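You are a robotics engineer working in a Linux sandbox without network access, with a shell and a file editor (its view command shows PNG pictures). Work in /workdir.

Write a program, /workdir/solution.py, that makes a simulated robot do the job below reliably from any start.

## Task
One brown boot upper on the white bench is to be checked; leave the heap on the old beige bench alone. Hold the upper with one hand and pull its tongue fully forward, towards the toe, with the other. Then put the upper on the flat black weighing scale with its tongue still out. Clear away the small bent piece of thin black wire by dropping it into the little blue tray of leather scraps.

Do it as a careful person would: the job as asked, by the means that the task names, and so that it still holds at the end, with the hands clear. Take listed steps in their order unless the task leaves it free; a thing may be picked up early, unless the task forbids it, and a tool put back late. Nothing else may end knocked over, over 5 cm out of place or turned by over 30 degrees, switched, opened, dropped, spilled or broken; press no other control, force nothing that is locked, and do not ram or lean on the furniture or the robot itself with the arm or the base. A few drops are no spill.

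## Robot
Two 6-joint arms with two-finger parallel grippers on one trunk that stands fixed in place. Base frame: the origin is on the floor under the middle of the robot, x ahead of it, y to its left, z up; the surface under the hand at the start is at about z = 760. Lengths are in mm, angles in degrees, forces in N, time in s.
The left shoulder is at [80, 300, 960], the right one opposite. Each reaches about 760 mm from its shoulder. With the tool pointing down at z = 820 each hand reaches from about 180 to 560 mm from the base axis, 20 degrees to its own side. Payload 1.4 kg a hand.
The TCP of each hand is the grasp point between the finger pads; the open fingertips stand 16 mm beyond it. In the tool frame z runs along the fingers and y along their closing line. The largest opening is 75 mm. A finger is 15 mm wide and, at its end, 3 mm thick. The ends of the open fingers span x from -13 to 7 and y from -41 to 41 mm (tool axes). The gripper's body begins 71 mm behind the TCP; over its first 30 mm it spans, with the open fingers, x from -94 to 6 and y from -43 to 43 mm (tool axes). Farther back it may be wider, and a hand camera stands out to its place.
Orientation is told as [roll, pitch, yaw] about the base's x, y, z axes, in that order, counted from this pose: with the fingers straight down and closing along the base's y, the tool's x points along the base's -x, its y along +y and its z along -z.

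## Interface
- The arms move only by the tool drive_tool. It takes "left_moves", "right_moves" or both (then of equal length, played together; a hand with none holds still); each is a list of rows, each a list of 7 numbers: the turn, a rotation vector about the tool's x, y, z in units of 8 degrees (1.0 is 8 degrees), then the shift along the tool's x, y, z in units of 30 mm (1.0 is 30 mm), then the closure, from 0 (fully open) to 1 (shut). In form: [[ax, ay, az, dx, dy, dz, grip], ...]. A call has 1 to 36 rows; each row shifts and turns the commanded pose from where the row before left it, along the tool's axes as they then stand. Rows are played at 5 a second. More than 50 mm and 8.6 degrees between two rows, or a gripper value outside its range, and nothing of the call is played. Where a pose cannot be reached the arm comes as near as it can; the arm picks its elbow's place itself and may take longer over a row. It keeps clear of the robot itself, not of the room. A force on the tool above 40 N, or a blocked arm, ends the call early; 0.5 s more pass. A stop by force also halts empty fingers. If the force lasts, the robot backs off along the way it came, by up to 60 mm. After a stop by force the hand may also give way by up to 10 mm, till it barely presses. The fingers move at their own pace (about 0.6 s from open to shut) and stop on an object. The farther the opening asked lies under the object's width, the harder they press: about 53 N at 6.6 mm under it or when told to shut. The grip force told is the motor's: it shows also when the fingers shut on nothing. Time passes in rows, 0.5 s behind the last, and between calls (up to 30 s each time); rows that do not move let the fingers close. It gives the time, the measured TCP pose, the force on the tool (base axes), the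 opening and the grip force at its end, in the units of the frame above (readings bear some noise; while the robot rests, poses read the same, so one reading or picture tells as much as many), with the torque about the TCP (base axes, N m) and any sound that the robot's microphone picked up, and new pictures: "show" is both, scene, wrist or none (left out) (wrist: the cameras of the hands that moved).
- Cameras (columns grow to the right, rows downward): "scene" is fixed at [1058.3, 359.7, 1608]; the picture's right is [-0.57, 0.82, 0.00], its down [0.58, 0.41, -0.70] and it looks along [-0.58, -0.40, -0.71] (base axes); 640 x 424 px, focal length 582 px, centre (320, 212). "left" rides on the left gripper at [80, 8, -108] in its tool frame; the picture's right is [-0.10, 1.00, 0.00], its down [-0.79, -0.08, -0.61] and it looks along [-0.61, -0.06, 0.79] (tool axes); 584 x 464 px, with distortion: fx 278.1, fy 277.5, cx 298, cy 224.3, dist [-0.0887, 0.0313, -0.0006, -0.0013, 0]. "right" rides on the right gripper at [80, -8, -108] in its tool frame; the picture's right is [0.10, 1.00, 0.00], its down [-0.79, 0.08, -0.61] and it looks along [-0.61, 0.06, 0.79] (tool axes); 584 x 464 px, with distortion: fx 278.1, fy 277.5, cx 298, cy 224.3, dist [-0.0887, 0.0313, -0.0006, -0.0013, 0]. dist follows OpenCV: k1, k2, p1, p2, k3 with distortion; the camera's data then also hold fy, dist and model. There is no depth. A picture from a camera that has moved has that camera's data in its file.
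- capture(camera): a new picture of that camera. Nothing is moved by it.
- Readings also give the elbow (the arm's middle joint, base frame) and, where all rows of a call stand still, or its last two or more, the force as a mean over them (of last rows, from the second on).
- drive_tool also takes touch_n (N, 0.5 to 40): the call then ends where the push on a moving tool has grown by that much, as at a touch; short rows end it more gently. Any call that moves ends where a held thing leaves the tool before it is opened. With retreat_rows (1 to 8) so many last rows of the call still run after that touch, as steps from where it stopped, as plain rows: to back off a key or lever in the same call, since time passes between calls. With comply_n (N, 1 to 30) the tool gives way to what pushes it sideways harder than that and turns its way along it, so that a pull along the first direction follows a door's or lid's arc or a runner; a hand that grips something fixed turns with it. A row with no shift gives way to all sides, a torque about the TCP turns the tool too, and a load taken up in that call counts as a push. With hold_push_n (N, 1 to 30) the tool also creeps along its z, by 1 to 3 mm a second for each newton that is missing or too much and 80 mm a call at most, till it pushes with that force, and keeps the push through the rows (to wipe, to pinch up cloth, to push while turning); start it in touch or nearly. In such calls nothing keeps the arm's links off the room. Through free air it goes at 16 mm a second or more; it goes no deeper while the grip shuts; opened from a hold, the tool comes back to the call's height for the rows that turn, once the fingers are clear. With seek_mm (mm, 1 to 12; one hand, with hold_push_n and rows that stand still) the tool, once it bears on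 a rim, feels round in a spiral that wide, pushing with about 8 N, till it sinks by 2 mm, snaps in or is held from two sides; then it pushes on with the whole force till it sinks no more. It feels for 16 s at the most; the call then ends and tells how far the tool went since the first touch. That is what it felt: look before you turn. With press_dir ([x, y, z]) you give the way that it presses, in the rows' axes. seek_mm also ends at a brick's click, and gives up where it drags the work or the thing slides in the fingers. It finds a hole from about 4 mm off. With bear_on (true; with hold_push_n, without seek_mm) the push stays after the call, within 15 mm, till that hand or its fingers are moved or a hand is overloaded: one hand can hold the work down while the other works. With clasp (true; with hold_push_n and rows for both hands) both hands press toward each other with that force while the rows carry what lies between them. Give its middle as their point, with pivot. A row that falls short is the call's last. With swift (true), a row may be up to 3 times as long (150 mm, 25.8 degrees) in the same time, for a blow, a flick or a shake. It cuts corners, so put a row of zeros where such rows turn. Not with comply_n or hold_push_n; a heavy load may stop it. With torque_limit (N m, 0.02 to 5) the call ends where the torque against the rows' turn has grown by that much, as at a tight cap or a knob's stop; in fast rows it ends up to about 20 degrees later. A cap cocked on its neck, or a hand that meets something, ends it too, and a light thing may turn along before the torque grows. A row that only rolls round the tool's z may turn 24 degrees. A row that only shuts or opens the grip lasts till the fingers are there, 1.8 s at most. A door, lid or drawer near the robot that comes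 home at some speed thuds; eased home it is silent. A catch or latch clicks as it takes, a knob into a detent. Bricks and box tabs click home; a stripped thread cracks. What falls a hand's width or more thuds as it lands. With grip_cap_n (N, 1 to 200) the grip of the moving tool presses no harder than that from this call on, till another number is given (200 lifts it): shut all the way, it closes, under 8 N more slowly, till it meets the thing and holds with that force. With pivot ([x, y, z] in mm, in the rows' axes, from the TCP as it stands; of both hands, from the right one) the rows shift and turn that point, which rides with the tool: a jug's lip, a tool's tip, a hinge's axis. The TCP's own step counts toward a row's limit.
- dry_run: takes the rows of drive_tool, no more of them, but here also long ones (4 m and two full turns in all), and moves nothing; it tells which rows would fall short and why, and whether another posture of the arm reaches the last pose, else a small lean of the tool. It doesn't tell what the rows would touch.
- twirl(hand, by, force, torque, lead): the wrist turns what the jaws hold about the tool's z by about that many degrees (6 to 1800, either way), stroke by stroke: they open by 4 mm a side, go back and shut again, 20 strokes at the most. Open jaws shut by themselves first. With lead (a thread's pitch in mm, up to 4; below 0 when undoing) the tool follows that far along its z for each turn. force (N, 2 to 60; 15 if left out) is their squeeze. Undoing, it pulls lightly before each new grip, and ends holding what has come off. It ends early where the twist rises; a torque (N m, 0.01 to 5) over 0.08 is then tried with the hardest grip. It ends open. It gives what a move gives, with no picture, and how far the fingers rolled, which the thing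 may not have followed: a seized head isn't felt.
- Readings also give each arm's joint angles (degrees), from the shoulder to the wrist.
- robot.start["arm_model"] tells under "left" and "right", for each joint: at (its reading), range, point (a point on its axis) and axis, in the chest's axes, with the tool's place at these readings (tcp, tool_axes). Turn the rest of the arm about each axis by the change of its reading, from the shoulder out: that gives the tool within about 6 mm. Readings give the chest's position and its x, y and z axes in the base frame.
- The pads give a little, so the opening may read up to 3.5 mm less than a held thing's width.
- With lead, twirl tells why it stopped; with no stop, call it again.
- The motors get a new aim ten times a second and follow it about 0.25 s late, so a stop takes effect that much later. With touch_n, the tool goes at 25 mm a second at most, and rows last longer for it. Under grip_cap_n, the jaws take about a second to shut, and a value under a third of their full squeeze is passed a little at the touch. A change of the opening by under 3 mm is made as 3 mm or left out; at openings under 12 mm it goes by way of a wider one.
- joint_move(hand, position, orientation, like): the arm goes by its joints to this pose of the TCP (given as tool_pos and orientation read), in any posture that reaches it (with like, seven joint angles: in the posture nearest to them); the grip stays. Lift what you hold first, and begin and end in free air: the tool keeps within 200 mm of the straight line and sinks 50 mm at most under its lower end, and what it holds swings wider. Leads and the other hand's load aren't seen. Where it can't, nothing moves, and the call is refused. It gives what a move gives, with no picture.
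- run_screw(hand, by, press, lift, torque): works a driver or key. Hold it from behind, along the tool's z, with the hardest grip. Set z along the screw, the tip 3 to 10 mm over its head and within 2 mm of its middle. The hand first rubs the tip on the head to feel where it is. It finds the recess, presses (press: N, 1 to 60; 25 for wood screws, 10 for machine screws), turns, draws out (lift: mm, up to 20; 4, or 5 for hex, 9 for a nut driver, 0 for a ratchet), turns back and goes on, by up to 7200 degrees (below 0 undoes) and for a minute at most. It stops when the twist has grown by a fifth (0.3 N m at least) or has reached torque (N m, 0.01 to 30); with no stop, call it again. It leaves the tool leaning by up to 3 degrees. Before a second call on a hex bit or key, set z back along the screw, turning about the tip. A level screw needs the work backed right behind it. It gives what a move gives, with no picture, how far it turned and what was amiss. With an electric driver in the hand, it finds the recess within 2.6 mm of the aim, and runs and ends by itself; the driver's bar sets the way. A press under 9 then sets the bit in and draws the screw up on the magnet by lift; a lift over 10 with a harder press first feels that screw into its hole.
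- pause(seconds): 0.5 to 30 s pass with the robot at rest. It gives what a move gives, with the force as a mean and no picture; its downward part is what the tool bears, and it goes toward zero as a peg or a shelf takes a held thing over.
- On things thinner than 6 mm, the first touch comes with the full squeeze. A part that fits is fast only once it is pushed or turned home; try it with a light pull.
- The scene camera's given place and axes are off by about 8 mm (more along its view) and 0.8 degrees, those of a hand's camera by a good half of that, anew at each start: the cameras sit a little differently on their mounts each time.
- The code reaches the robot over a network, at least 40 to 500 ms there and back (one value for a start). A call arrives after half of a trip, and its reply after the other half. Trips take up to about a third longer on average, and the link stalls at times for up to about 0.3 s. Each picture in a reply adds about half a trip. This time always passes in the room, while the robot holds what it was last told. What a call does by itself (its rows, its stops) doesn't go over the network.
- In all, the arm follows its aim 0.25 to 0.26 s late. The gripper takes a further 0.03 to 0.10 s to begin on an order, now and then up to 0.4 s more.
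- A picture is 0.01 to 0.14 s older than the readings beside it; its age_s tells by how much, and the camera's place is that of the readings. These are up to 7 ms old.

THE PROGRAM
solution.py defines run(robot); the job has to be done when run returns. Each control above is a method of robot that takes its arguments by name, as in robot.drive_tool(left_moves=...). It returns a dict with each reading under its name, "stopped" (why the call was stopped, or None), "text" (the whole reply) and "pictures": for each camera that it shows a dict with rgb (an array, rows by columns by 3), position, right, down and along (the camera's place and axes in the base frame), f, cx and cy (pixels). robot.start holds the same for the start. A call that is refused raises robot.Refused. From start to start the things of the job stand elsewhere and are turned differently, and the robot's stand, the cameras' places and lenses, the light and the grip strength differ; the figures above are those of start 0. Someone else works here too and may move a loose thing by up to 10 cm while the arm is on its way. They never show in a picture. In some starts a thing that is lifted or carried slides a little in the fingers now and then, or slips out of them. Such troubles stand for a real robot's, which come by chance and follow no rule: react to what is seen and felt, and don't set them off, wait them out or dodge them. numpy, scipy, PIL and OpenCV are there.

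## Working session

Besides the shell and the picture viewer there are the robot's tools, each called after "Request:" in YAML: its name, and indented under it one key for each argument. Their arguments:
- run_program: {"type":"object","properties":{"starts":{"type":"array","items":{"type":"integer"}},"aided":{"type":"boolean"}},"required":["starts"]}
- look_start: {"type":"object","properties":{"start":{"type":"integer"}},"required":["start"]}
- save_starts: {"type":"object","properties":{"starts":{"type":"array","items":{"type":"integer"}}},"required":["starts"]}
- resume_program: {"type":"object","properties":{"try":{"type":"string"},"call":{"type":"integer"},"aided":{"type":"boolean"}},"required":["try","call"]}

Start 0 reads:
time: 0.0
left_tool_pos: [305.8, 300.3, 1031.7]
left_orientation: [-0.4, 0.0, 0.0]
left_wrist_force: [-0.8, 0.4, -0.4]
left_ft_torque: [-0.03, 0.04, -0.01]
left_width: 75.0
left_grip_force: 0.0
left_joint angles: [-0.3, 4.8, 0.0, 87.7, 87.4, 89.6, -0.3]
left_elbow: [102.0, 300.1, 1223.0]
right_tool_pos: [246.2, -116.5, 1033.2]
right_orientation: [0.4, -0.1, 0.2]
right_wrist_force: [-0.3, 0.4, -0.1]
right_ft_torque: [0.0, -0.02, -0.01]
right_width: 75.0
right_grip_force: 0.1
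right_joint angles: [38.4, 5.7, 0.0, 86.5, 87.5, 89.8, 38.2]
right_elbow: [96.0, -271.1, 1223.1]
chest position: [0.0, 0.0, 960.0]
chest axes: [[1.0, 0.0, 0.0], [0.0, 1.0, 0.0], [0.0, 0.0, 1.0]]
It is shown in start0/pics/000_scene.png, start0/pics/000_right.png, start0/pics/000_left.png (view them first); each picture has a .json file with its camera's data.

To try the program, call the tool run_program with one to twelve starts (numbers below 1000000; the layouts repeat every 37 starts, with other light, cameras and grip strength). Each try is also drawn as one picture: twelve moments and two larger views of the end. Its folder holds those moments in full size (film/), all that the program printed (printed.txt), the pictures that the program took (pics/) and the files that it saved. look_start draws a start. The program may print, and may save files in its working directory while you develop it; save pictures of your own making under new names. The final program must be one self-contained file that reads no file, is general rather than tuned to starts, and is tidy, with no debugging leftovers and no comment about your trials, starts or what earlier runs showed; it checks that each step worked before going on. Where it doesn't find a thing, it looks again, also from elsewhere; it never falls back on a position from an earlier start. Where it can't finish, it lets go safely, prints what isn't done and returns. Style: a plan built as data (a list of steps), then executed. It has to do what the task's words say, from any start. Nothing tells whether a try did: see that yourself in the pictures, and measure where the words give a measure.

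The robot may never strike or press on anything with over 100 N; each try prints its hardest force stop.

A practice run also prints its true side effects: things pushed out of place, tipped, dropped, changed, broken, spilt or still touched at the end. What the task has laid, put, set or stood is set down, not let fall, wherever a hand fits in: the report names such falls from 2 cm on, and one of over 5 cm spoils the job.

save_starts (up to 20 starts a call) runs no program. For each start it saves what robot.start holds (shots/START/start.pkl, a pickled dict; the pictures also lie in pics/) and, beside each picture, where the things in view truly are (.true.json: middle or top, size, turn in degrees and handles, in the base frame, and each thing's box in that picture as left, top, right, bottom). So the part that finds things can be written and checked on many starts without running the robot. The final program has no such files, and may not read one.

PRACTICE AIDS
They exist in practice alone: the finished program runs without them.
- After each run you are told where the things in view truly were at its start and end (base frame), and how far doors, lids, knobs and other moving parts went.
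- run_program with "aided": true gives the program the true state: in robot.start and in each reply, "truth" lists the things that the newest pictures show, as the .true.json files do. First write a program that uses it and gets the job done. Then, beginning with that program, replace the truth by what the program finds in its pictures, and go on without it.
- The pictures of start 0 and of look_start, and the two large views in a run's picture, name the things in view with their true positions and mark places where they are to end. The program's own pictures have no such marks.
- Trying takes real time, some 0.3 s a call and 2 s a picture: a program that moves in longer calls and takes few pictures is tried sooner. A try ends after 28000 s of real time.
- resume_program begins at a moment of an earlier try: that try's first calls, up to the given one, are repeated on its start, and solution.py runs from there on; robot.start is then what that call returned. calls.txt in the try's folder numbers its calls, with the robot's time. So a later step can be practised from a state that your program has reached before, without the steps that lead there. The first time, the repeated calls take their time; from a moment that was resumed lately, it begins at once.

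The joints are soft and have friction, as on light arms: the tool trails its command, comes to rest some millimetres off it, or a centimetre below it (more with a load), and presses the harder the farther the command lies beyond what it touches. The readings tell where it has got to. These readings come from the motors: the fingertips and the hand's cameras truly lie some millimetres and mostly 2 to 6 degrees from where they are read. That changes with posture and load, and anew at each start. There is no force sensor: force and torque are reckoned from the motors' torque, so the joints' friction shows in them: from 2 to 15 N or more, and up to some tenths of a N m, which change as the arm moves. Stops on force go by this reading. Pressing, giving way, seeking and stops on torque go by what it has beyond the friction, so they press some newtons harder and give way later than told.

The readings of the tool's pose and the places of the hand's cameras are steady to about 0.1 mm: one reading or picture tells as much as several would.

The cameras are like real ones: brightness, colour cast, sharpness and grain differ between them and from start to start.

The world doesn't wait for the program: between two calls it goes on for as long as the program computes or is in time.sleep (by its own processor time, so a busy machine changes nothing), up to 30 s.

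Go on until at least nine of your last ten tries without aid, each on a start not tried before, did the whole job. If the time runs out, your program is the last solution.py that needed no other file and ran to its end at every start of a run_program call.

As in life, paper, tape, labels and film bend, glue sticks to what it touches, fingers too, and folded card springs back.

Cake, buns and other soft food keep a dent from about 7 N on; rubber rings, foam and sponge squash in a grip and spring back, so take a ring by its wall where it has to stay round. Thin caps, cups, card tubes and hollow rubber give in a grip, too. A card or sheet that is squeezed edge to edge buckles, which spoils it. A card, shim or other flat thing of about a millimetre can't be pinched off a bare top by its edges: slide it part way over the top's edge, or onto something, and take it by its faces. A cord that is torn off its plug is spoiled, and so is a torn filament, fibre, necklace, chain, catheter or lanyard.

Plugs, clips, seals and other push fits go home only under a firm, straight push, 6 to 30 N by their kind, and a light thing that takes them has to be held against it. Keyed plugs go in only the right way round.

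```bash
cd /workdir; ls -laR . | head -50; cat start0/pics/*.json; nproc; free -g; python3 -c "import numpy, scipy, cv2, PIL; print(numpy.__version__, scipy.__version__, cv2.__version__, PIL.__version__)"; python3 --version; pip list 2>/dev/null | head -50
```

```text
.:
total 16
drwxr-xr-x  4 agent agent 4096 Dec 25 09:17 .
drwxr-xr-x 22 root  root  4096 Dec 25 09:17 ..
drwxr-xr-x  2 agent agent 4096 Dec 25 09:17 pics
drwxr-xr-x  3 agent agent 4096 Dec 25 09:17 start0

./pics:
total 8
drwxr-xr-x 2 agent agent 4096 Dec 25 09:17 .
drwxr-xr-x 4 agent agent 4096 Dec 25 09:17 ..

./start0:
total 12
drwxr-xr-x 3 agent agent 4096 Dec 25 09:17 .
drwxr-xr-x 4 agent agent 4096 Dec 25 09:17 ..
drwxr-xr-x 2 agent agent 4096 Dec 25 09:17 pics

./start0/pics:
total 1136
drwxr-xr-x 2 agent agent   4096 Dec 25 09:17 .
drwxr-xr-x 3 agent agent   4096 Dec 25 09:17 ..
-rw-r--r-- 1 agent agent    278 Jan  1  1970 000_left.json
-rw-r--r-- 1 agent agent 360871 Jan  1  1970 000_left.png
-rw-r--r-- 1 agent agent    276 Jan  1  1970 000_right.json
-rw-r--r-- 1 agent agent 360722 Jan  1  1970 000_right.png
-rw-r--r-- 1 agent agent    196 Jan  1  1970 000_scene.json
-rw-r--r-- 1 agent agent 410467 Jan  1  1970 000_scene.png
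{"position": [225.0, 308.6, 1140.1], "right": [0.0985, 0.9951, -0.0063], "down": [0.7867, -0.0739, 0.6129], "along": [0.6094, -0.0653, -0.7902], "f": 278.1, "cx": 298.0, "cy": 224.3, "fy": 277.5, "dist": [-0.0887, 0.0313, -0.0006, -0.0013, 0], "model": "radial", "age_s": 0.034}{"position": [165.8, -125.2, 1140.4], "right": [-0.1008, 0.9949, 0.0071], "down": [0.7857, 0.0752, 0.614], "along": [0.6104, 0.0674, -0.7893], "f": 278.1, "cx": 298.0, "cy": 224.3, "fy": 277.5, "dist": [-0.0887, 0.0313, -0.0006, -0.0013, 0], "model": "radial", "age_s": 0.043}{"position": [1058.3, 359.7, 1608.0], "right": [-0.5711, 0.8209, 0.0], "down": [0.5849, 0.407, -0.7016], "along": [-0.5759, -0.4007, -0.7125], "f": 582.5, "cx": 320.0, "cy": 212.0, "age_s": 0.086}2
               total        used        free      shared  buff/cache   available
Mem:               3           0           3           0           0           3
Swap:              0           0           0
2.3.5 1.16.1 4.12.0 12.3.0
Python 3.13.15
```

View /workdir/start0/pics/000_scene.png

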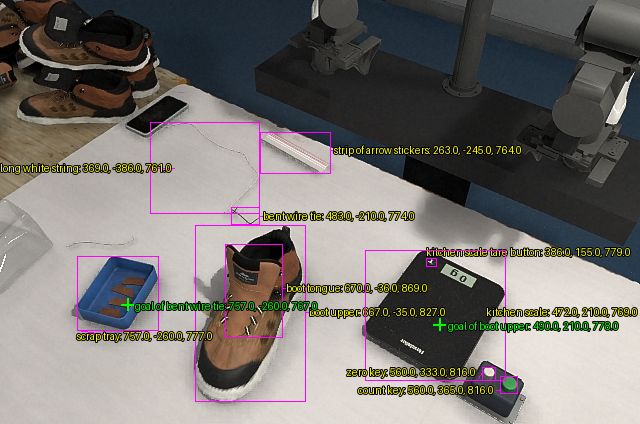

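View /workdir/start0/pics/000_right.png

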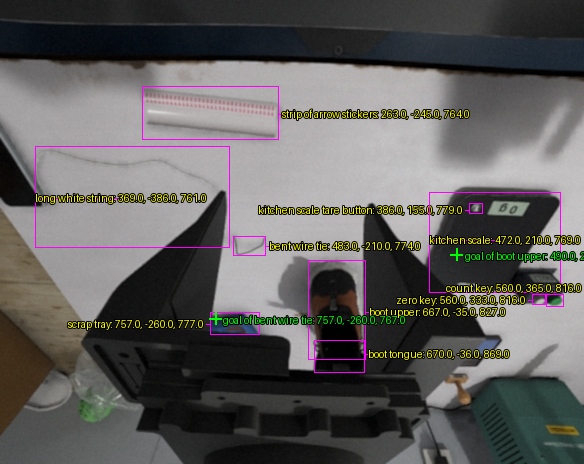

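View /workdir/start0/pics/000_left.png

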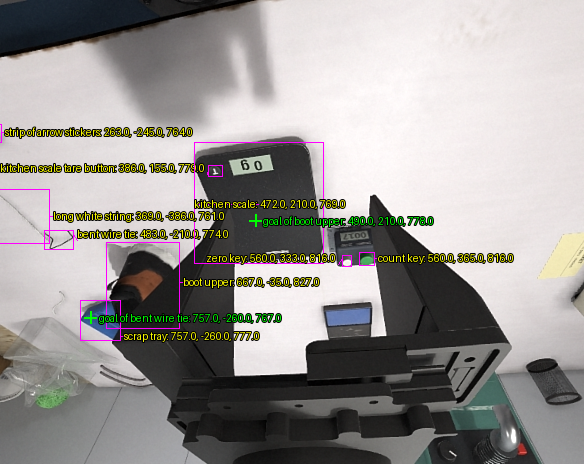

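Request:
save_starts:
  starts: [0,1,2,3,4,5,6,7,8,9,10,11,12,13,14,15,16,17,18,19]

```text
shots/0: start.pkl, pics/000_scene.true.json, pics/000_right.true.json, pics/000_left.true.json
shots/1: start.pkl, pics/000_scene.true.json, pics/000_right.true.json, pics/000_left.true.json
shots/2: start.pkl, pics/000_scene.true.json, pics/000_right.true.json, pics/000_left.true.json
shots/3: start.pkl, pics/000_scene.true.json, pics/000_right.true.json, pics/000_left.true.json
shots/4: start.pkl, pics/000_scene.true.json, pics/000_right.true.json, pics/000_left.true.json
shots/5: start.pkl, pics/000_scene.true.json, pics/000_right.true.json, pics/000_left.true.json
shots/6: start.pkl, pics/000_scene.true.json, pics/000_right.true.json, pics/000_left.true.json
shots/7: start.pkl, pics/000_scene.true.json, pics/000_right.true.json, pics/000_left.true.json
shots/8: start.pkl, pics/000_scene.true.json, pics/000_right.true.json, pics/000_left.true.json
shots/9: start.pkl, pics/000_scene.true.json, pics/000_right.true.json, pics/000_left.true.json
shots/10: start.pkl, pics/000_scene.true.json, pics/000_right.true.json, pics/000_left.true.json
shots/11: start.pkl, pics/000_scene.true.json, pics/000_right.true.json, pics/000_left.true.json
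shots/12: start.pkl, pics/000_scene.true.json, pics/000_right.true.json, pics/000_left.true.json
shots/13: start.pkl, pics/000_scene.true.json, pics/000_right.true.json, pics/000_left.true.json
shots/14: start.pkl, pics/000_scene.true.json, pics/000_right.true.json, pics/000_left.true.json
shots/15: start.pkl, pics/000_scene.true.json, pics/000_right.true.json, pics/000_left.true.json
shots/16: start.pkl, pics/000_scene.true.json, pics/000_right.true.json, pics/000_left.true.json
shots/17: start.pkl, pics/000_scene.true.json, pics/000_right.true.json, pics/000_left.true.json
shots/18: start.pkl, pics/000_scene.true.json, pics/000_right.true.json, pics/000_left.true.json
shots/19: start.pkl, pics/000_scene.true.json, pics/000_right.true.json, pics/000_left.true.json
```

```bash
cd /workdir; ls -R shots/0; cat shots/0/pics/000_scene.true.json; echo; python3 -c "
import pickle
d=pickle.load(open('shots/0/start.pkl','rb'))
for k,v in d.items():
    if k=='pictures':
        for c,p in v.items():
            print(c,{a:(b if a!='rgb' else b.shape) for a,b in p.items()})
    else: print(k,repr(v))
"
```

```text
shots/0:
pics
start.pkl

shots/0/pics:
000_left.json
000_left.png
000_left.true.json
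000_right.json
000_right.png
000_right.true.json
000_scene.json
000_scene.png
000_scene.true.json
{"time_s": 0.0, "things": [{"name": "boot upper", "centre": [667.0, -35.0, 827.0], "size": [295.0, 119.0, 134.0], "yaw": 11.0, "tilt": 0, "foot_top_z": [760.0, 894.0], "box": [195, 225, 305, 401]}, {"name": "boot tongue", "centre": [670.0, -36.0, 869.0], "handles": [[662.0, -38.0, 910.0]], "moves": "turns", "axis": [-0.19, 0.98, 0.0], "pivot": [707.0, -28.0, 822.0], "now": -0.0, "shut_open": [0.0, 75.0], "box": [225, 244, 282, 337]}, {"name": "kitchen scale pan", "top": [490.0, 210.0, 778.0], "size": [146.0, 140.0], "yaw": -90.0}, {"name": "bent wire tie", "centre": [483.0, -210.0, 774.0], "size": [59.0, 28.0, 27.0], "yaw": -95.0, "tilt": 11, "foot_top_z": [757.0, 790.0], "box": [231, 207, 259, 224]}, {"name": "scrap tray", "centre": [757.0, -260.0, 777.0], "size": [90.0, 120.0, 35.0], "yaw": 109.0, "tilt": 0, "foot_top_z": [760.0, 795.0], "box": [77, 256, 158, 330]}, {"name": "strip of arrow stickers", "centre": [263.0, -245.0, 764.0], "corners": [[291.0, -159.0, 771.0], [248.0, -156.0, 760.0], [232.0, -330.0, 760.0], [275.0, -334.0, 771.0]], "top_z": 771.0, "own_corners": [[248.0, -156.0, 760.0], [232.0, -330.0, 760.0], [275.0, -334.0, 771.0], [291.0, -159.0, 771.0]], "lies_open": 0.89, "box": [260, 132, 330, 173]}, {"name": "kitchen scale tare button", "centre": [386.0, 155.0, 779.0], "handles": [[386.0, 155.0, 781.0]], "moves": "slides", "axis": [0.0, 0.0, -1.0], "now": -0.0, "shut_open": [0.0, 2.0], "box": [426, 258, 436, 266]}, {"name": "kitchen scale", "centre": [472.0, 210.0, 769.0], "size": [170.0, 220.0, 18.0], "yaw": -90.0, "tilt": 0, "foot_top_z": [760.0, 778.0], "box": [365, 250, 505, 380]}, {"name": "zero key", "centre": [560.0, 333.0, 816.0], "handles": [[560.0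, 333.0, 822.0]], "moves": "slides", "axis": [0.0, 0.0, -1.0], "now": -0.0, "shut_open": [0.0, 6.0], "box": [482, 367, 495, 380]}, {"name": "count key", "centre": [560.0, 365.0, 816.0], "handles": [[560.0, 365.0, 822.0]], "moves": "slides", "axis": [0.0, 0.0, -1.0], "now": -0.0, "shut_open": [0.0, 6.0], "box": [500, 376, 517, 393]}, {"name": "long white string", "centre": [369.0, -386.0, 761.0], "corners": [[495.0, -250.0, 761.0], [375.0, -260.0, 761.0], [322.0, -517.0, 761.0], [415.0, -544.0, 761.0]], "top_z": 761.0, "box": [150, 122, 259, 213]}]}
stopped None
text 'time: 0.0\nleft_tool_pos: [305.8, 300.3, 1031.7]\nleft_orientation: [-0.4, 0.0, 0.0]\nleft_wrist_force: [-0.8, 0.4, -0.4]\nleft_ft_torque: [-0.03, 0.04, -0.01]\nleft_width: 75.0\nleft_grip_force: 0.0\nleft_joint angles: [-0.3, 4.8, 0.0, 87.7, 87.4, 89.6, -0.3]\nleft_elbow: [102.0, 300.1, 1223.0]\nright_tool_pos: [246.2, -116.5, 1033.2]\nright_orientation: [0.4, -0.1, 0.2]\nright_wrist_force: [-0.3, 0.4, -0.1]\nright_ft_torque: [0.0, -0.02, -0.01]\nright_width: 75.0\nright_grip_force: 0.1\nright_joint angles: [38.4, 5.7, 0.0, 86.5, 87.5, 89.8, 38.2]\nright_elbow: [96.0, -271.1, 1223.1]\nchest position: [0.0, 0.0, 960.0]\nchest axes: [[1.0, 0.0, 0.0], [0.0, 1.0, 0.0], [0.0, 0.0, 1.0]]'
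time 0.0
left_tool_pos [305.8, 300.3, 1031.7]
left_orientation [-0.4, 0.0, 0.0]
left_wrist_force [-0.8, 0.4, -0.4]
left_ft_torque [-0.03, 0.04, -0.01]
left_width 75.0
left_grip_force 0.0
left_joint angles [-0.3, 4.8, 0.0, 87.7, 87.4, 89.6, -0.3]
left_elbow [102.0, 300.1, 1223.0]
right_tool_pos [246.2, -116.5, 1033.2]
right_orientation [0.4, -0.1, 0.2]
right_wrist_force [-0.3, 0.4, -0.1]
right_ft_torque [0.0, -0.02, -0.01]
right_width 75.0
right_grip_force 0.1
right_joint angles [38.4, 5.7, 0.0, 86.5, 87.5, 89.8, 38.2]
right_elbow [96.0, -271.1, 1223.1]
chest position [0.0, 0.0, 960.0]
chest axes [[1.0, 0.0, 0.0], [0.0, 1.0, 0.0], [0.0, 0.0, 1.0]]
scene {'position': array([1058.3,  359.7, 1608. ]), 'right': array([-0.5711,  0.8209,  0.    ]), 'down': array([ 0.5849,  0.407 , -0.7016]), 'along': array([-0.5759, -0.4007, -0.7125]), 'f': 582.5, 'cx': 320.0, 'cy': 212.0, 'age_s': 0.086, 'rgb': (424, 640, 3)}
right {'position': array([ 165.8, -125.2, 1140.4]), 'right': array([-0.1008,  0.9949,  0.0071]), 'down': array([0.7857, 0.0752, 0.614 ]), 'along': array([ 0.6104,  0.0674, -0.7893]), 'f': 278.1, 'cx': 298.0, 'cy': 224.3, 'fy': 277.5, 'dist': array([-0.0887,  0.0313, -0.0006, -0.0013,  0.    ]), 'model': 'radial', 'age_s': 0.043, 'rgb': (464, 584, 3)}
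left {'position': array([ 225. ,  308.6, 1140.1]), 'right': array([ 0.0985,  0.9951, -0.0063]), 'down': array([ 0.7867, -0.0739,  0.6129]), 'along': array([ 0.6094, -0.0653, -0.7902]), 'f': 278.1, 'cx': 298.0, 'cy': 224.3, 'fy': 277.5, 'dist': array([-0.0887,  0.0313, -0.0006, -0.0013,  0.    ]), 'model': 'radial', 'age_s': 0.034, 'rgb': (464, 584, 3)}
arm_model {'left': {'at': [-0.26, 4.83, 0.0, 87.74, 87.41, 89.61, -0.26], 'range': [[-148.0, 173.0], [-88.0, 118.0], [0.0, 0.0], [2.0, 175.0], [-88.0, 88.0], [2.0, 178.0], [-118.0, 118.0]], 'point': [[60.0, 300.0, -40.9], [80.0, 300.1, 0.0], [80.0, 300.1, 0.0], [102.2, 300.2, 263.1], [349.7, 301.3, 312.0], [389.2, 301.5, 238.0], [349.7, 301.1, 202.7]], 'axis': [[0.0, 0.0, -1.0], [-0.0045, 1.0, 0.0], [0.0, 0.0, 0.0], [-0.0045, 1.0, 0.0], [-0.0045, 1.0, 0.0], [1.0, 0.0045, 0.0003], [-0.0003, 0.0068, 1.0]], 'slides': [False, False, False, False, False, False, False], 'tcp': [305.8, 300.2, 71.7], 'tool_axes': [[-1.0, 0.0, -0.0003], [0.0, 1.0, -0.0068], [0.0003, -0.0068, -1.0]]}, 'right': {'at': [38.42, 5.67, 0.0, 86.47, 87.54, 89.77, 38.2], 'range': [[-148.0, 173.0], [-88.0, 118.0], [0.0, 0.0], [2.0, 175.0], [-88.0, 88.0], [2.0, 178.0], [-118.0, 118.0]], 'point': [[60.0, -300.0, -40.9], [75.7, -287.6, 0.0], [75.7, -287.6, 0.0], [96.1, -271.3, 262.7], [289.7, -117.8, 313.5], [321.0, -93.0, 239.7], [290.1, -117.3, 204.2]], 'axis': [[0.0, 0.0, 1.0], [-0.6214, 0.7835, 0.0], [0.0, 0.0, 0.0], [-0.6214, 0.7835, 0.0], [-0.6214, 0.7835, 0.0], [-0.7835, -0.6214, -0.0057], [0.0019, 0.0067, -1.0]], 'slides': [False, False, False, False, False, False, False], 'tcp': [246.3, -116.6, 73.1], 'tool_axes': [[-1.0, -0.0038, -0.0019], [-0.0038, 1.0, 0.0067], [0.0019, 0.0067, -1.0]]}}
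```

Request:
save_starts:
  starts: [20,21,22,23,24,25,26,27,28,29,30,31,32,33,34,35,36]

```text
shots/20: start.pkl, pics/000_scene.true.json, pics/000_right.true.json, pics/000_left.true.json
shots/21: start.pkl, pics/000_scene.true.json, pics/000_right.true.json, pics/000_left.true.json
shots/22: start.pkl, pics/000_scene.true.json, pics/000_right.true.json, pics/000_left.true.json
shots/23: start.pkl, pics/000_scene.true.json, pics/000_right.true.json, pics/000_left.true.json
shots/24: start.pkl, pics/000_scene.true.json, pics/000_right.true.json, pics/000_left.true.json
shots/25: start.pkl, pics/000_scene.true.json, pics/000_right.true.json, pics/000_left.true.json
shots/26: start.pkl, pics/000_scene.true.json, pics/000_right.true.json, pics/000_left.true.json
shots/27: start.pkl, pics/000_scene.true.json, pics/000_right.true.json, pics/000_left.true.json
shots/28: start.pkl, pics/000_scene.true.json, pics/000_right.true.json, pics/000_left.true.json
shots/29: start.pkl, pics/000_scene.true.json, pics/000_right.true.json, pics/000_left.true.json
shots/30: start.pkl, pics/000_scene.true.json, pics/000_right.true.json, pics/000_left.true.json
shots/31: start.pkl, pics/000_scene.true.json, pics/000_right.true.json, pics/000_left.true.json
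shots/32: start.pkl, pics/000_scene.true.json, pics/000_right.true.json, pics/000_left.true.json
shots/33: start.pkl, pics/000_scene.true.json, pics/000_right.true.json, pics/000_left.true.json
shots/34: start.pkl, pics/000_scene.true.json, pics/000_right.true.json, pics/000_left.true.json
shots/35: start.pkl, pics/000_scene.true.json, pics/000_right.true.json, pics/000_left.true.json
shots/36: start.pkl, pics/000_scene.true.json, pics/000_right.true.json, pics/000_left.true.json
```

```bash
cd /workdir; mkdir -p dev viz; cat > dev/montage.py <<'E'
import pickle,sys,numpy as np
from PIL import Image,ImageDraw
def load(s): return pickle.load(open(f'/workdir/shots/{s}/start.pkl','rb'))
if __name__=='__main__':
    for g in range(0,20,6):
        ims=[]
        W=Image.new('RGB',(640*3,424*2))
        for i,s in enumerate(range(g,min(g+6,20))):
            im=Image.fromarray(load(s)['scene']['rgb']); ImageDraw.Draw(im).text((5,5),str(s),fill=(255,255,0))
            W.paste(im,(640*(i%3),424*(i//3)))
        W.save(f'viz/m{g}.png')
E
python3 dev/montage.py; python3 - <<'E'
import json,pickle
for s in range(20):
    T={t['name']:t for t in json.load(open(f'/workdir/shots/{s}/pics/000_scene.true.json'))['things']}
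    d=pickle.load(open(f'/workdir/shots/{s}/start.pkl','rb'))
    def f(n): 
        t=T.get(n); 
        return (t['centre'],t.get('yaw'),t.get('size')) if t else None
    print(s,'boot',f('boot upper'),'wire',f('bent wire tie'),'tray',f('scrap tray'),'scale',f('kitchen scale'))
    print('   ',T.get('boot tongue'), d['left_tool_pos'], d['right_tool_pos'], d['scene']['position'], d['chest position'])
    print('   ',[k for k in T])
E
```

```text
0 boot ([667.0, -35.0, 827.0], 11.0, [295.0, 119.0, 134.0]) wire ([483.0, -210.0, 774.0], -95.0, [59.0, 28.0, 27.0]) tray ([757.0, -260.0, 777.0], 109.0, [90.0, 120.0, 35.0]) scale ([472.0, 210.0, 769.0], -90.0, [170.0, 220.0, 18.0])Traceback (most recent call last):
  File "/workdir/dev/montage.py", line 9, in <module>
    im=Image.fromarray(load(s)['scene']['rgb']); ImageDraw.Draw(im).text((5,5),str(s),fill=(255,255,0))
                       ~~~~~~~^^^^^^^^^
KeyError: 'scene'
Traceback (most recent call last):
  File "<stdin>", line 9, in <module>
KeyError: 'scene'
```

```bash
cd /workdir; sed -i "s/load(s)\['scene'\]/load(s)['pictures']['scene']/; s/range(0,20,6)/range(0,37,6)/; s/min(g+6,20)/min(g+6,37)/" dev/montage.py; python3 dev/montage.py; python3 - <<'E'
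import json,pickle
names=set()
for s in range(37):
    T={}
    for c in ('left','right','scene'):
        T.update({t['name']:t for t in json.load(open(f'/workdir/shots/{s}/pics/000_{c}.true.json'))['things']})
    d=pickle.load(open(f'/workdir/shots/{s}/start.pkl','rb'))
    def f(n): 
        t=T.get(n); 
        return ([int(x) for x in t['centre']],int(t.get('yaw'))) if t else None
    w=T.get('bent wire tie'); tg=T['boot tongue']
    print(s,'boot',f('boot upper'),'wire',f('bent wire tie'),[int(x) for x in w['size']],w['tilt'],'tray',f('scrap tray'),'scale',f('kitchen scale'), 'tg',tg['now'],tg['shut_open'], [int(x) for x in T['boot upper']['size']], T['boot upper']['foot_top_z'])
    names|=set(T)
print(names)
E
```

```text
0 boot ([667, -35, 827], 11) wire ([483, -210, 774], -95) [59, 28, 27] 11 tray ([757, -260, 777], 109) scale ([472, 210, 769], -90) tg -0.0 [0.0, 75.0] [295, 119, 134] [760.0, 894.0]
1 boot ([498, 23, 827], -171) wire ([592, -286, 774], -116) [59, 28, 27] 11 tray ([806, -143, 777], -48) scale ([557, 260, 769], -90) tg -0.0 [0.0, 75.0] [295, 119, 134] [760.0, 894.0]
2 boot ([571, 49, 827], -2) wire ([540, -54, 774], -29) [59, 28, 27] 11 tray ([812, -110, 777], 56) scale ([500, 263, 769], -90) tg -0.0 [0.0, 75.0] [295, 119, 134] [760.0, 894.0]
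3 boot ([724, -94, 827], -175) wire ([631, -216, 774], 141) [59, 28, 27] 11 tray ([782, -279, 777], 49) scale ([566, 160, 769], -90) tg -0.0 [0.0, 75.0] [295, 119, 134] [760.0, 894.0]
4 boot ([459, -727, 915], -50) wire ([487, -98, 774], 162) [59, 28, 27] 11 tray ([710, -224, 777], 125) scale ([500, 305, 769], -90) tg -0.0 [0.0, 75.0] [296, 117, 85] [827.0, 1002.0]
5 boot ([596, 17, 827], 0) wire ([404, 31, 774], 87) [59, 28, 27] 11 tray ([502, -171, 777], 3) scale ([400, 256, 769], -90) tg -0.0 [0.0, 75.0] [295, 119, 134] [760.0, 894.0]
6 boot ([494, 79, 827], -13) wire ([525, -68, 774], -158) [59, 28, 27] 11 tray ([652, -94, 777], 12) scale ([450, 271, 769], -90) tg -0.0 [0.0, 75.0] [295, 119, 134] [760.0, 894.0]
7 boot ([664, 33, 827], 3) wire ([602, -127, 774], -121) [59, 28, 27] 11 tray ([800, -252, 777], -128) scale ([529, 210, 769], -90) tg -0.0 [0.0, 75.0] [295, 119, 134] [760.0, 894.0]
8 boot ([568, -128, 827], 71) wire ([409, -240, 774], 171) [59, 28, 27] 11 tray ([803, -272, 777], 76) scale ([518, 160, 769], -90) tg -0.0 [0.0, 75.0] [295, 119, 134] [760.0, 894.0]
9 boot ([467, 34, 827], -1) wire ([557, -147, 774], -117) [59, 28, 27] 11 tray ([666, -216, 777], 100) scale ([516, 210, 769], -90) tg -0.0 [0.0, 75.0] [295, 119, 134] [760.0, 894.0]
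10 boot ([471, 41, 827], -2) wire ([352, -54, 774], -12) [59, 28, 27] 11 tray ([684, -152, 777], 151) scale ([400, 255, 769], -90) tg -0.0 [0.0, 75.0] [295, 119, 134] [760.0, 894.0]
11 boot ([688, 9, 827], 15) wire ([483, -169, 774], 179) [59, 28, 27] 11 tray ([785, -190, 777], 148) scale ([537, 210, 769], -90) tg -0.0 [0.0, 75.0] [295, 119, 134] [760.0, 894.0]
12 boot ([494, 14, 827], 5) wire ([410, -160, 774], -58) [59, 28, 27] 11 tray ([551, -189, 777], -175) scale ([400, 246, 769], -90) tg -0.0 [0.0, 75.0] [295, 119, 134] [760.0, 894.0]
13 boot ([543, -102, 827], -177) wire ([634, -252, 774], -121) [59, 28, 27] 11 tray ([759, -318, 777], 171) scale ([531, 160, 769], -90) tg -0.0 [0.0, 75.0] [295, 119, 134] [760.0, 894.0]
14 boot ([661, -80, 827], -5) wire ([427, -173, 774], 16) [59, 28, 27] 11 tray ([596, -264, 777], -148) scale ([479, 160, 769], -90) tg -0.0 [0.0, 75.0] [295, 119, 134] [760.0, 894.0]
15 boot ([582, 103, 827], 7) wire ([466, -38, 774], -58) [59, 28, 27] 11 tray ([597, -63, 777], -2) scale ([450, 319, 769], -90) tg -0.0 [0.0, 75.0] [295, 119, 134] [760.0, 894.0]
16 boot ([591, 8, 827], 169) wire ([550, -208, 774], -13) [59, 28, 27] 11 tray ([706, -246, 777], 5) scale ([451, 210, 769], -90) tg -0.0 [0.0, 75.0] [295, 119, 134] [760.0, 894.0]
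17 boot ([681, -22, 827], 22) wire ([484, -195, 774], 103) [59, 28, 27] 11 tray ([823, -198, 777], -87) scale ([515, 210, 769], -90) tg -0.0 [0.0, 75.0] [295, 119, 134] [760.0, 894.0]
18 boot ([541, -18, 827], 179) wire ([410, -199, 774], 79) [59, 28, 27] 11 tray ([694, -167, 777], -54) scale ([450, 201, 769], -90) tg -0.0 [0.0, 75.0] [295, 119, 134] [760.0, 894.0]
19 boot ([499, 21, 827], -8) wire ([501, -169, 774], -165) [59, 28, 27] 11 tray ([646, -179, 777], -119) scale ([533, 260, 769], -90) tg -0.0 [0.0, 75.0] [295, 119, 134] [760.0, 894.0]
20 boot ([583, -26, 827], -171) wire ([468, -155, 774], -131) [59, 28, 27] 11 tray ([699, -246, 777], 99) scale ([557, 210, 769], -90) tg -0.0 [0.0, 75.0] [295, 119, 134] [760.0, 894.0]
21 boot ([610, 13, 827], 176) wire ([560, -182, 774], -151) [59, 28, 27] 11 tray ([758, -154, 777], 47) scale None tg -0.0 [0.0, 75.0] [295, 119, 134] [760.0, 894.0]
22 boot ([524, 5, 827], -13) wire ([591, -284, 774], -138) [59, 28, 27] 11 tray ([778, -244, 777], 17) scale ([555, 210, 769], -90) tg -0.0 [0.0, 75.0] [295, 119, 134] [760.0, 894.0]
23 boot ([662, -72, 827], -4) wire ([665, -252, 774], 129) [59, 28, 27] 11 tray ([833, -226, 777], 117) scale ([559, 210, 769], -90) tg -0.0 [0.0, 75.0] [295, 119, 134] [760.0, 894.0]
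24 boot ([493, -25, 827], 168) wire ([507, -198, 774], 23) [59, 28, 27] 11 tray ([795, -244, 777], -142) scale ([530, 210, 769], -90) tg -0.0 [0.0, 75.0] [295, 119, 134] [760.0, 894.0]
25 boot ([557, -56, 827], 170) wire ([600, -245, 774], -149) [59, 28, 27] 11 tray ([766, -283, 777], -96) scale ([497, 210, 769], -90) tg -0.0 [0.0, 75.0] [295, 119, 134] [760.0, 894.0]
26 boot ([459, 10, 827], -10) wire ([400, -216, 774], 125) [59, 28, 27] 11 tray ([709, -209, 777], 172) scale ([516, 210, 769], -90) tg -0.0 [0.0, 75.0] [295, 119, 134] [760.0, 894.0]
27 boot ([579, 27, 827], -5) wire ([379, -107, 774], 117) [59, 28, 27] 11 tray ([623, -192, 777], -146) scale ([492, 260, 769], -90) tg -0.0 [0.0, 75.0] [295, 119, 134] [760.0, 894.0]
28 boot ([447, 38, 827], 21) wire ([472, -162, 774], 17) [59, 28, 27] 11 tray ([659, -231, 777], -74) scale ([496, 260, 769], -90) tg -0.0 [0.0, 75.0] [295, 119, 134] [760.0, 894.0]
29 boot ([662, -55, 827], -176) wire ([532, -214, 774], -52) [59, 28, 27] 11 tray ([702, -211, 777], 98) scale ([572, 160, 769], -90) tg -0.0 [0.0, 75.0] [295, 119, 134] [760.0, 894.0]
30 boot ([594, -4, 827], -2) wire ([512, -182, 774], 116) [59, 28, 27] 11 tray ([639, -183, 777], 162) scale ([523, 210, 769], -90) tg -0.0 [0.0, 75.0] [295, 119, 134] [760.0, 894.0]
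31 boot ([504, 20, 827], 168) wire ([494, -162, 774], 21) [59, 28, 27] 11 tray ([828, -282, 777], -98) scale ([574, 210, 769], -90) tg -0.0 [0.0, 75.0] [295, 119, 134] [760.0, 894.0]
32 boot ([481, -34, 827], 177) wire ([528, -200, 774], -175) [59, 28, 27] 11 tray ([720, -246, 777], -13) scale ([495, 210, 769], -90) tg -0.0 [0.0, 75.0] [295, 119, 134] [760.0, 894.0]
33 boot ([599, -33, 827], 165) wire ([409, -184, 774], -85) [59, 28, 27] 11 tray ([681, -237, 777], 127) scale ([524, 210, 769], -90) tg -0.0 [0.0, 75.0] [295, 119, 134] [760.0, 894.0]
34 boot ([568, -9, 827], 178) wire ([349, -177, 774], -83) [59, 28, 27] 11 tray ([498, -156, 777], -84) scale ([456, 210, 769], -90) tg -0.0 [0.0, 75.0] [295, 119, 134] [760.0, 894.0]
35 boot ([562, 21, 827], -3) wire ([451, -210, 774], -123) [59, 28, 27] 11 tray ([588, -258, 777], 50) scale ([523, 210, 769], -90) tg -0.0 [0.0, 75.0] [295, 119, 134] [760.0, 894.0]
36 boot ([462, -70, 827], 100) wire ([419, -267, 774], 27) [59, 28, 27] 11 tray ([726, -269, 777], -148) scale ([450, 221, 769], -90) tg -0.0 [0.0, 75.0] [295, 119, 134] [760.0, 894.0]
{'long white string', 'white string scrap', 'count key', 'kitchen scale tare button', 'kitchen scale pan', 'scrap tray', 'boot upper', 'strip of arrow stickers', 'zero key', 'kitchen scale', 'leather offcut', 'bent wire tie', 'boot tongue', 'mobile phone'}
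```

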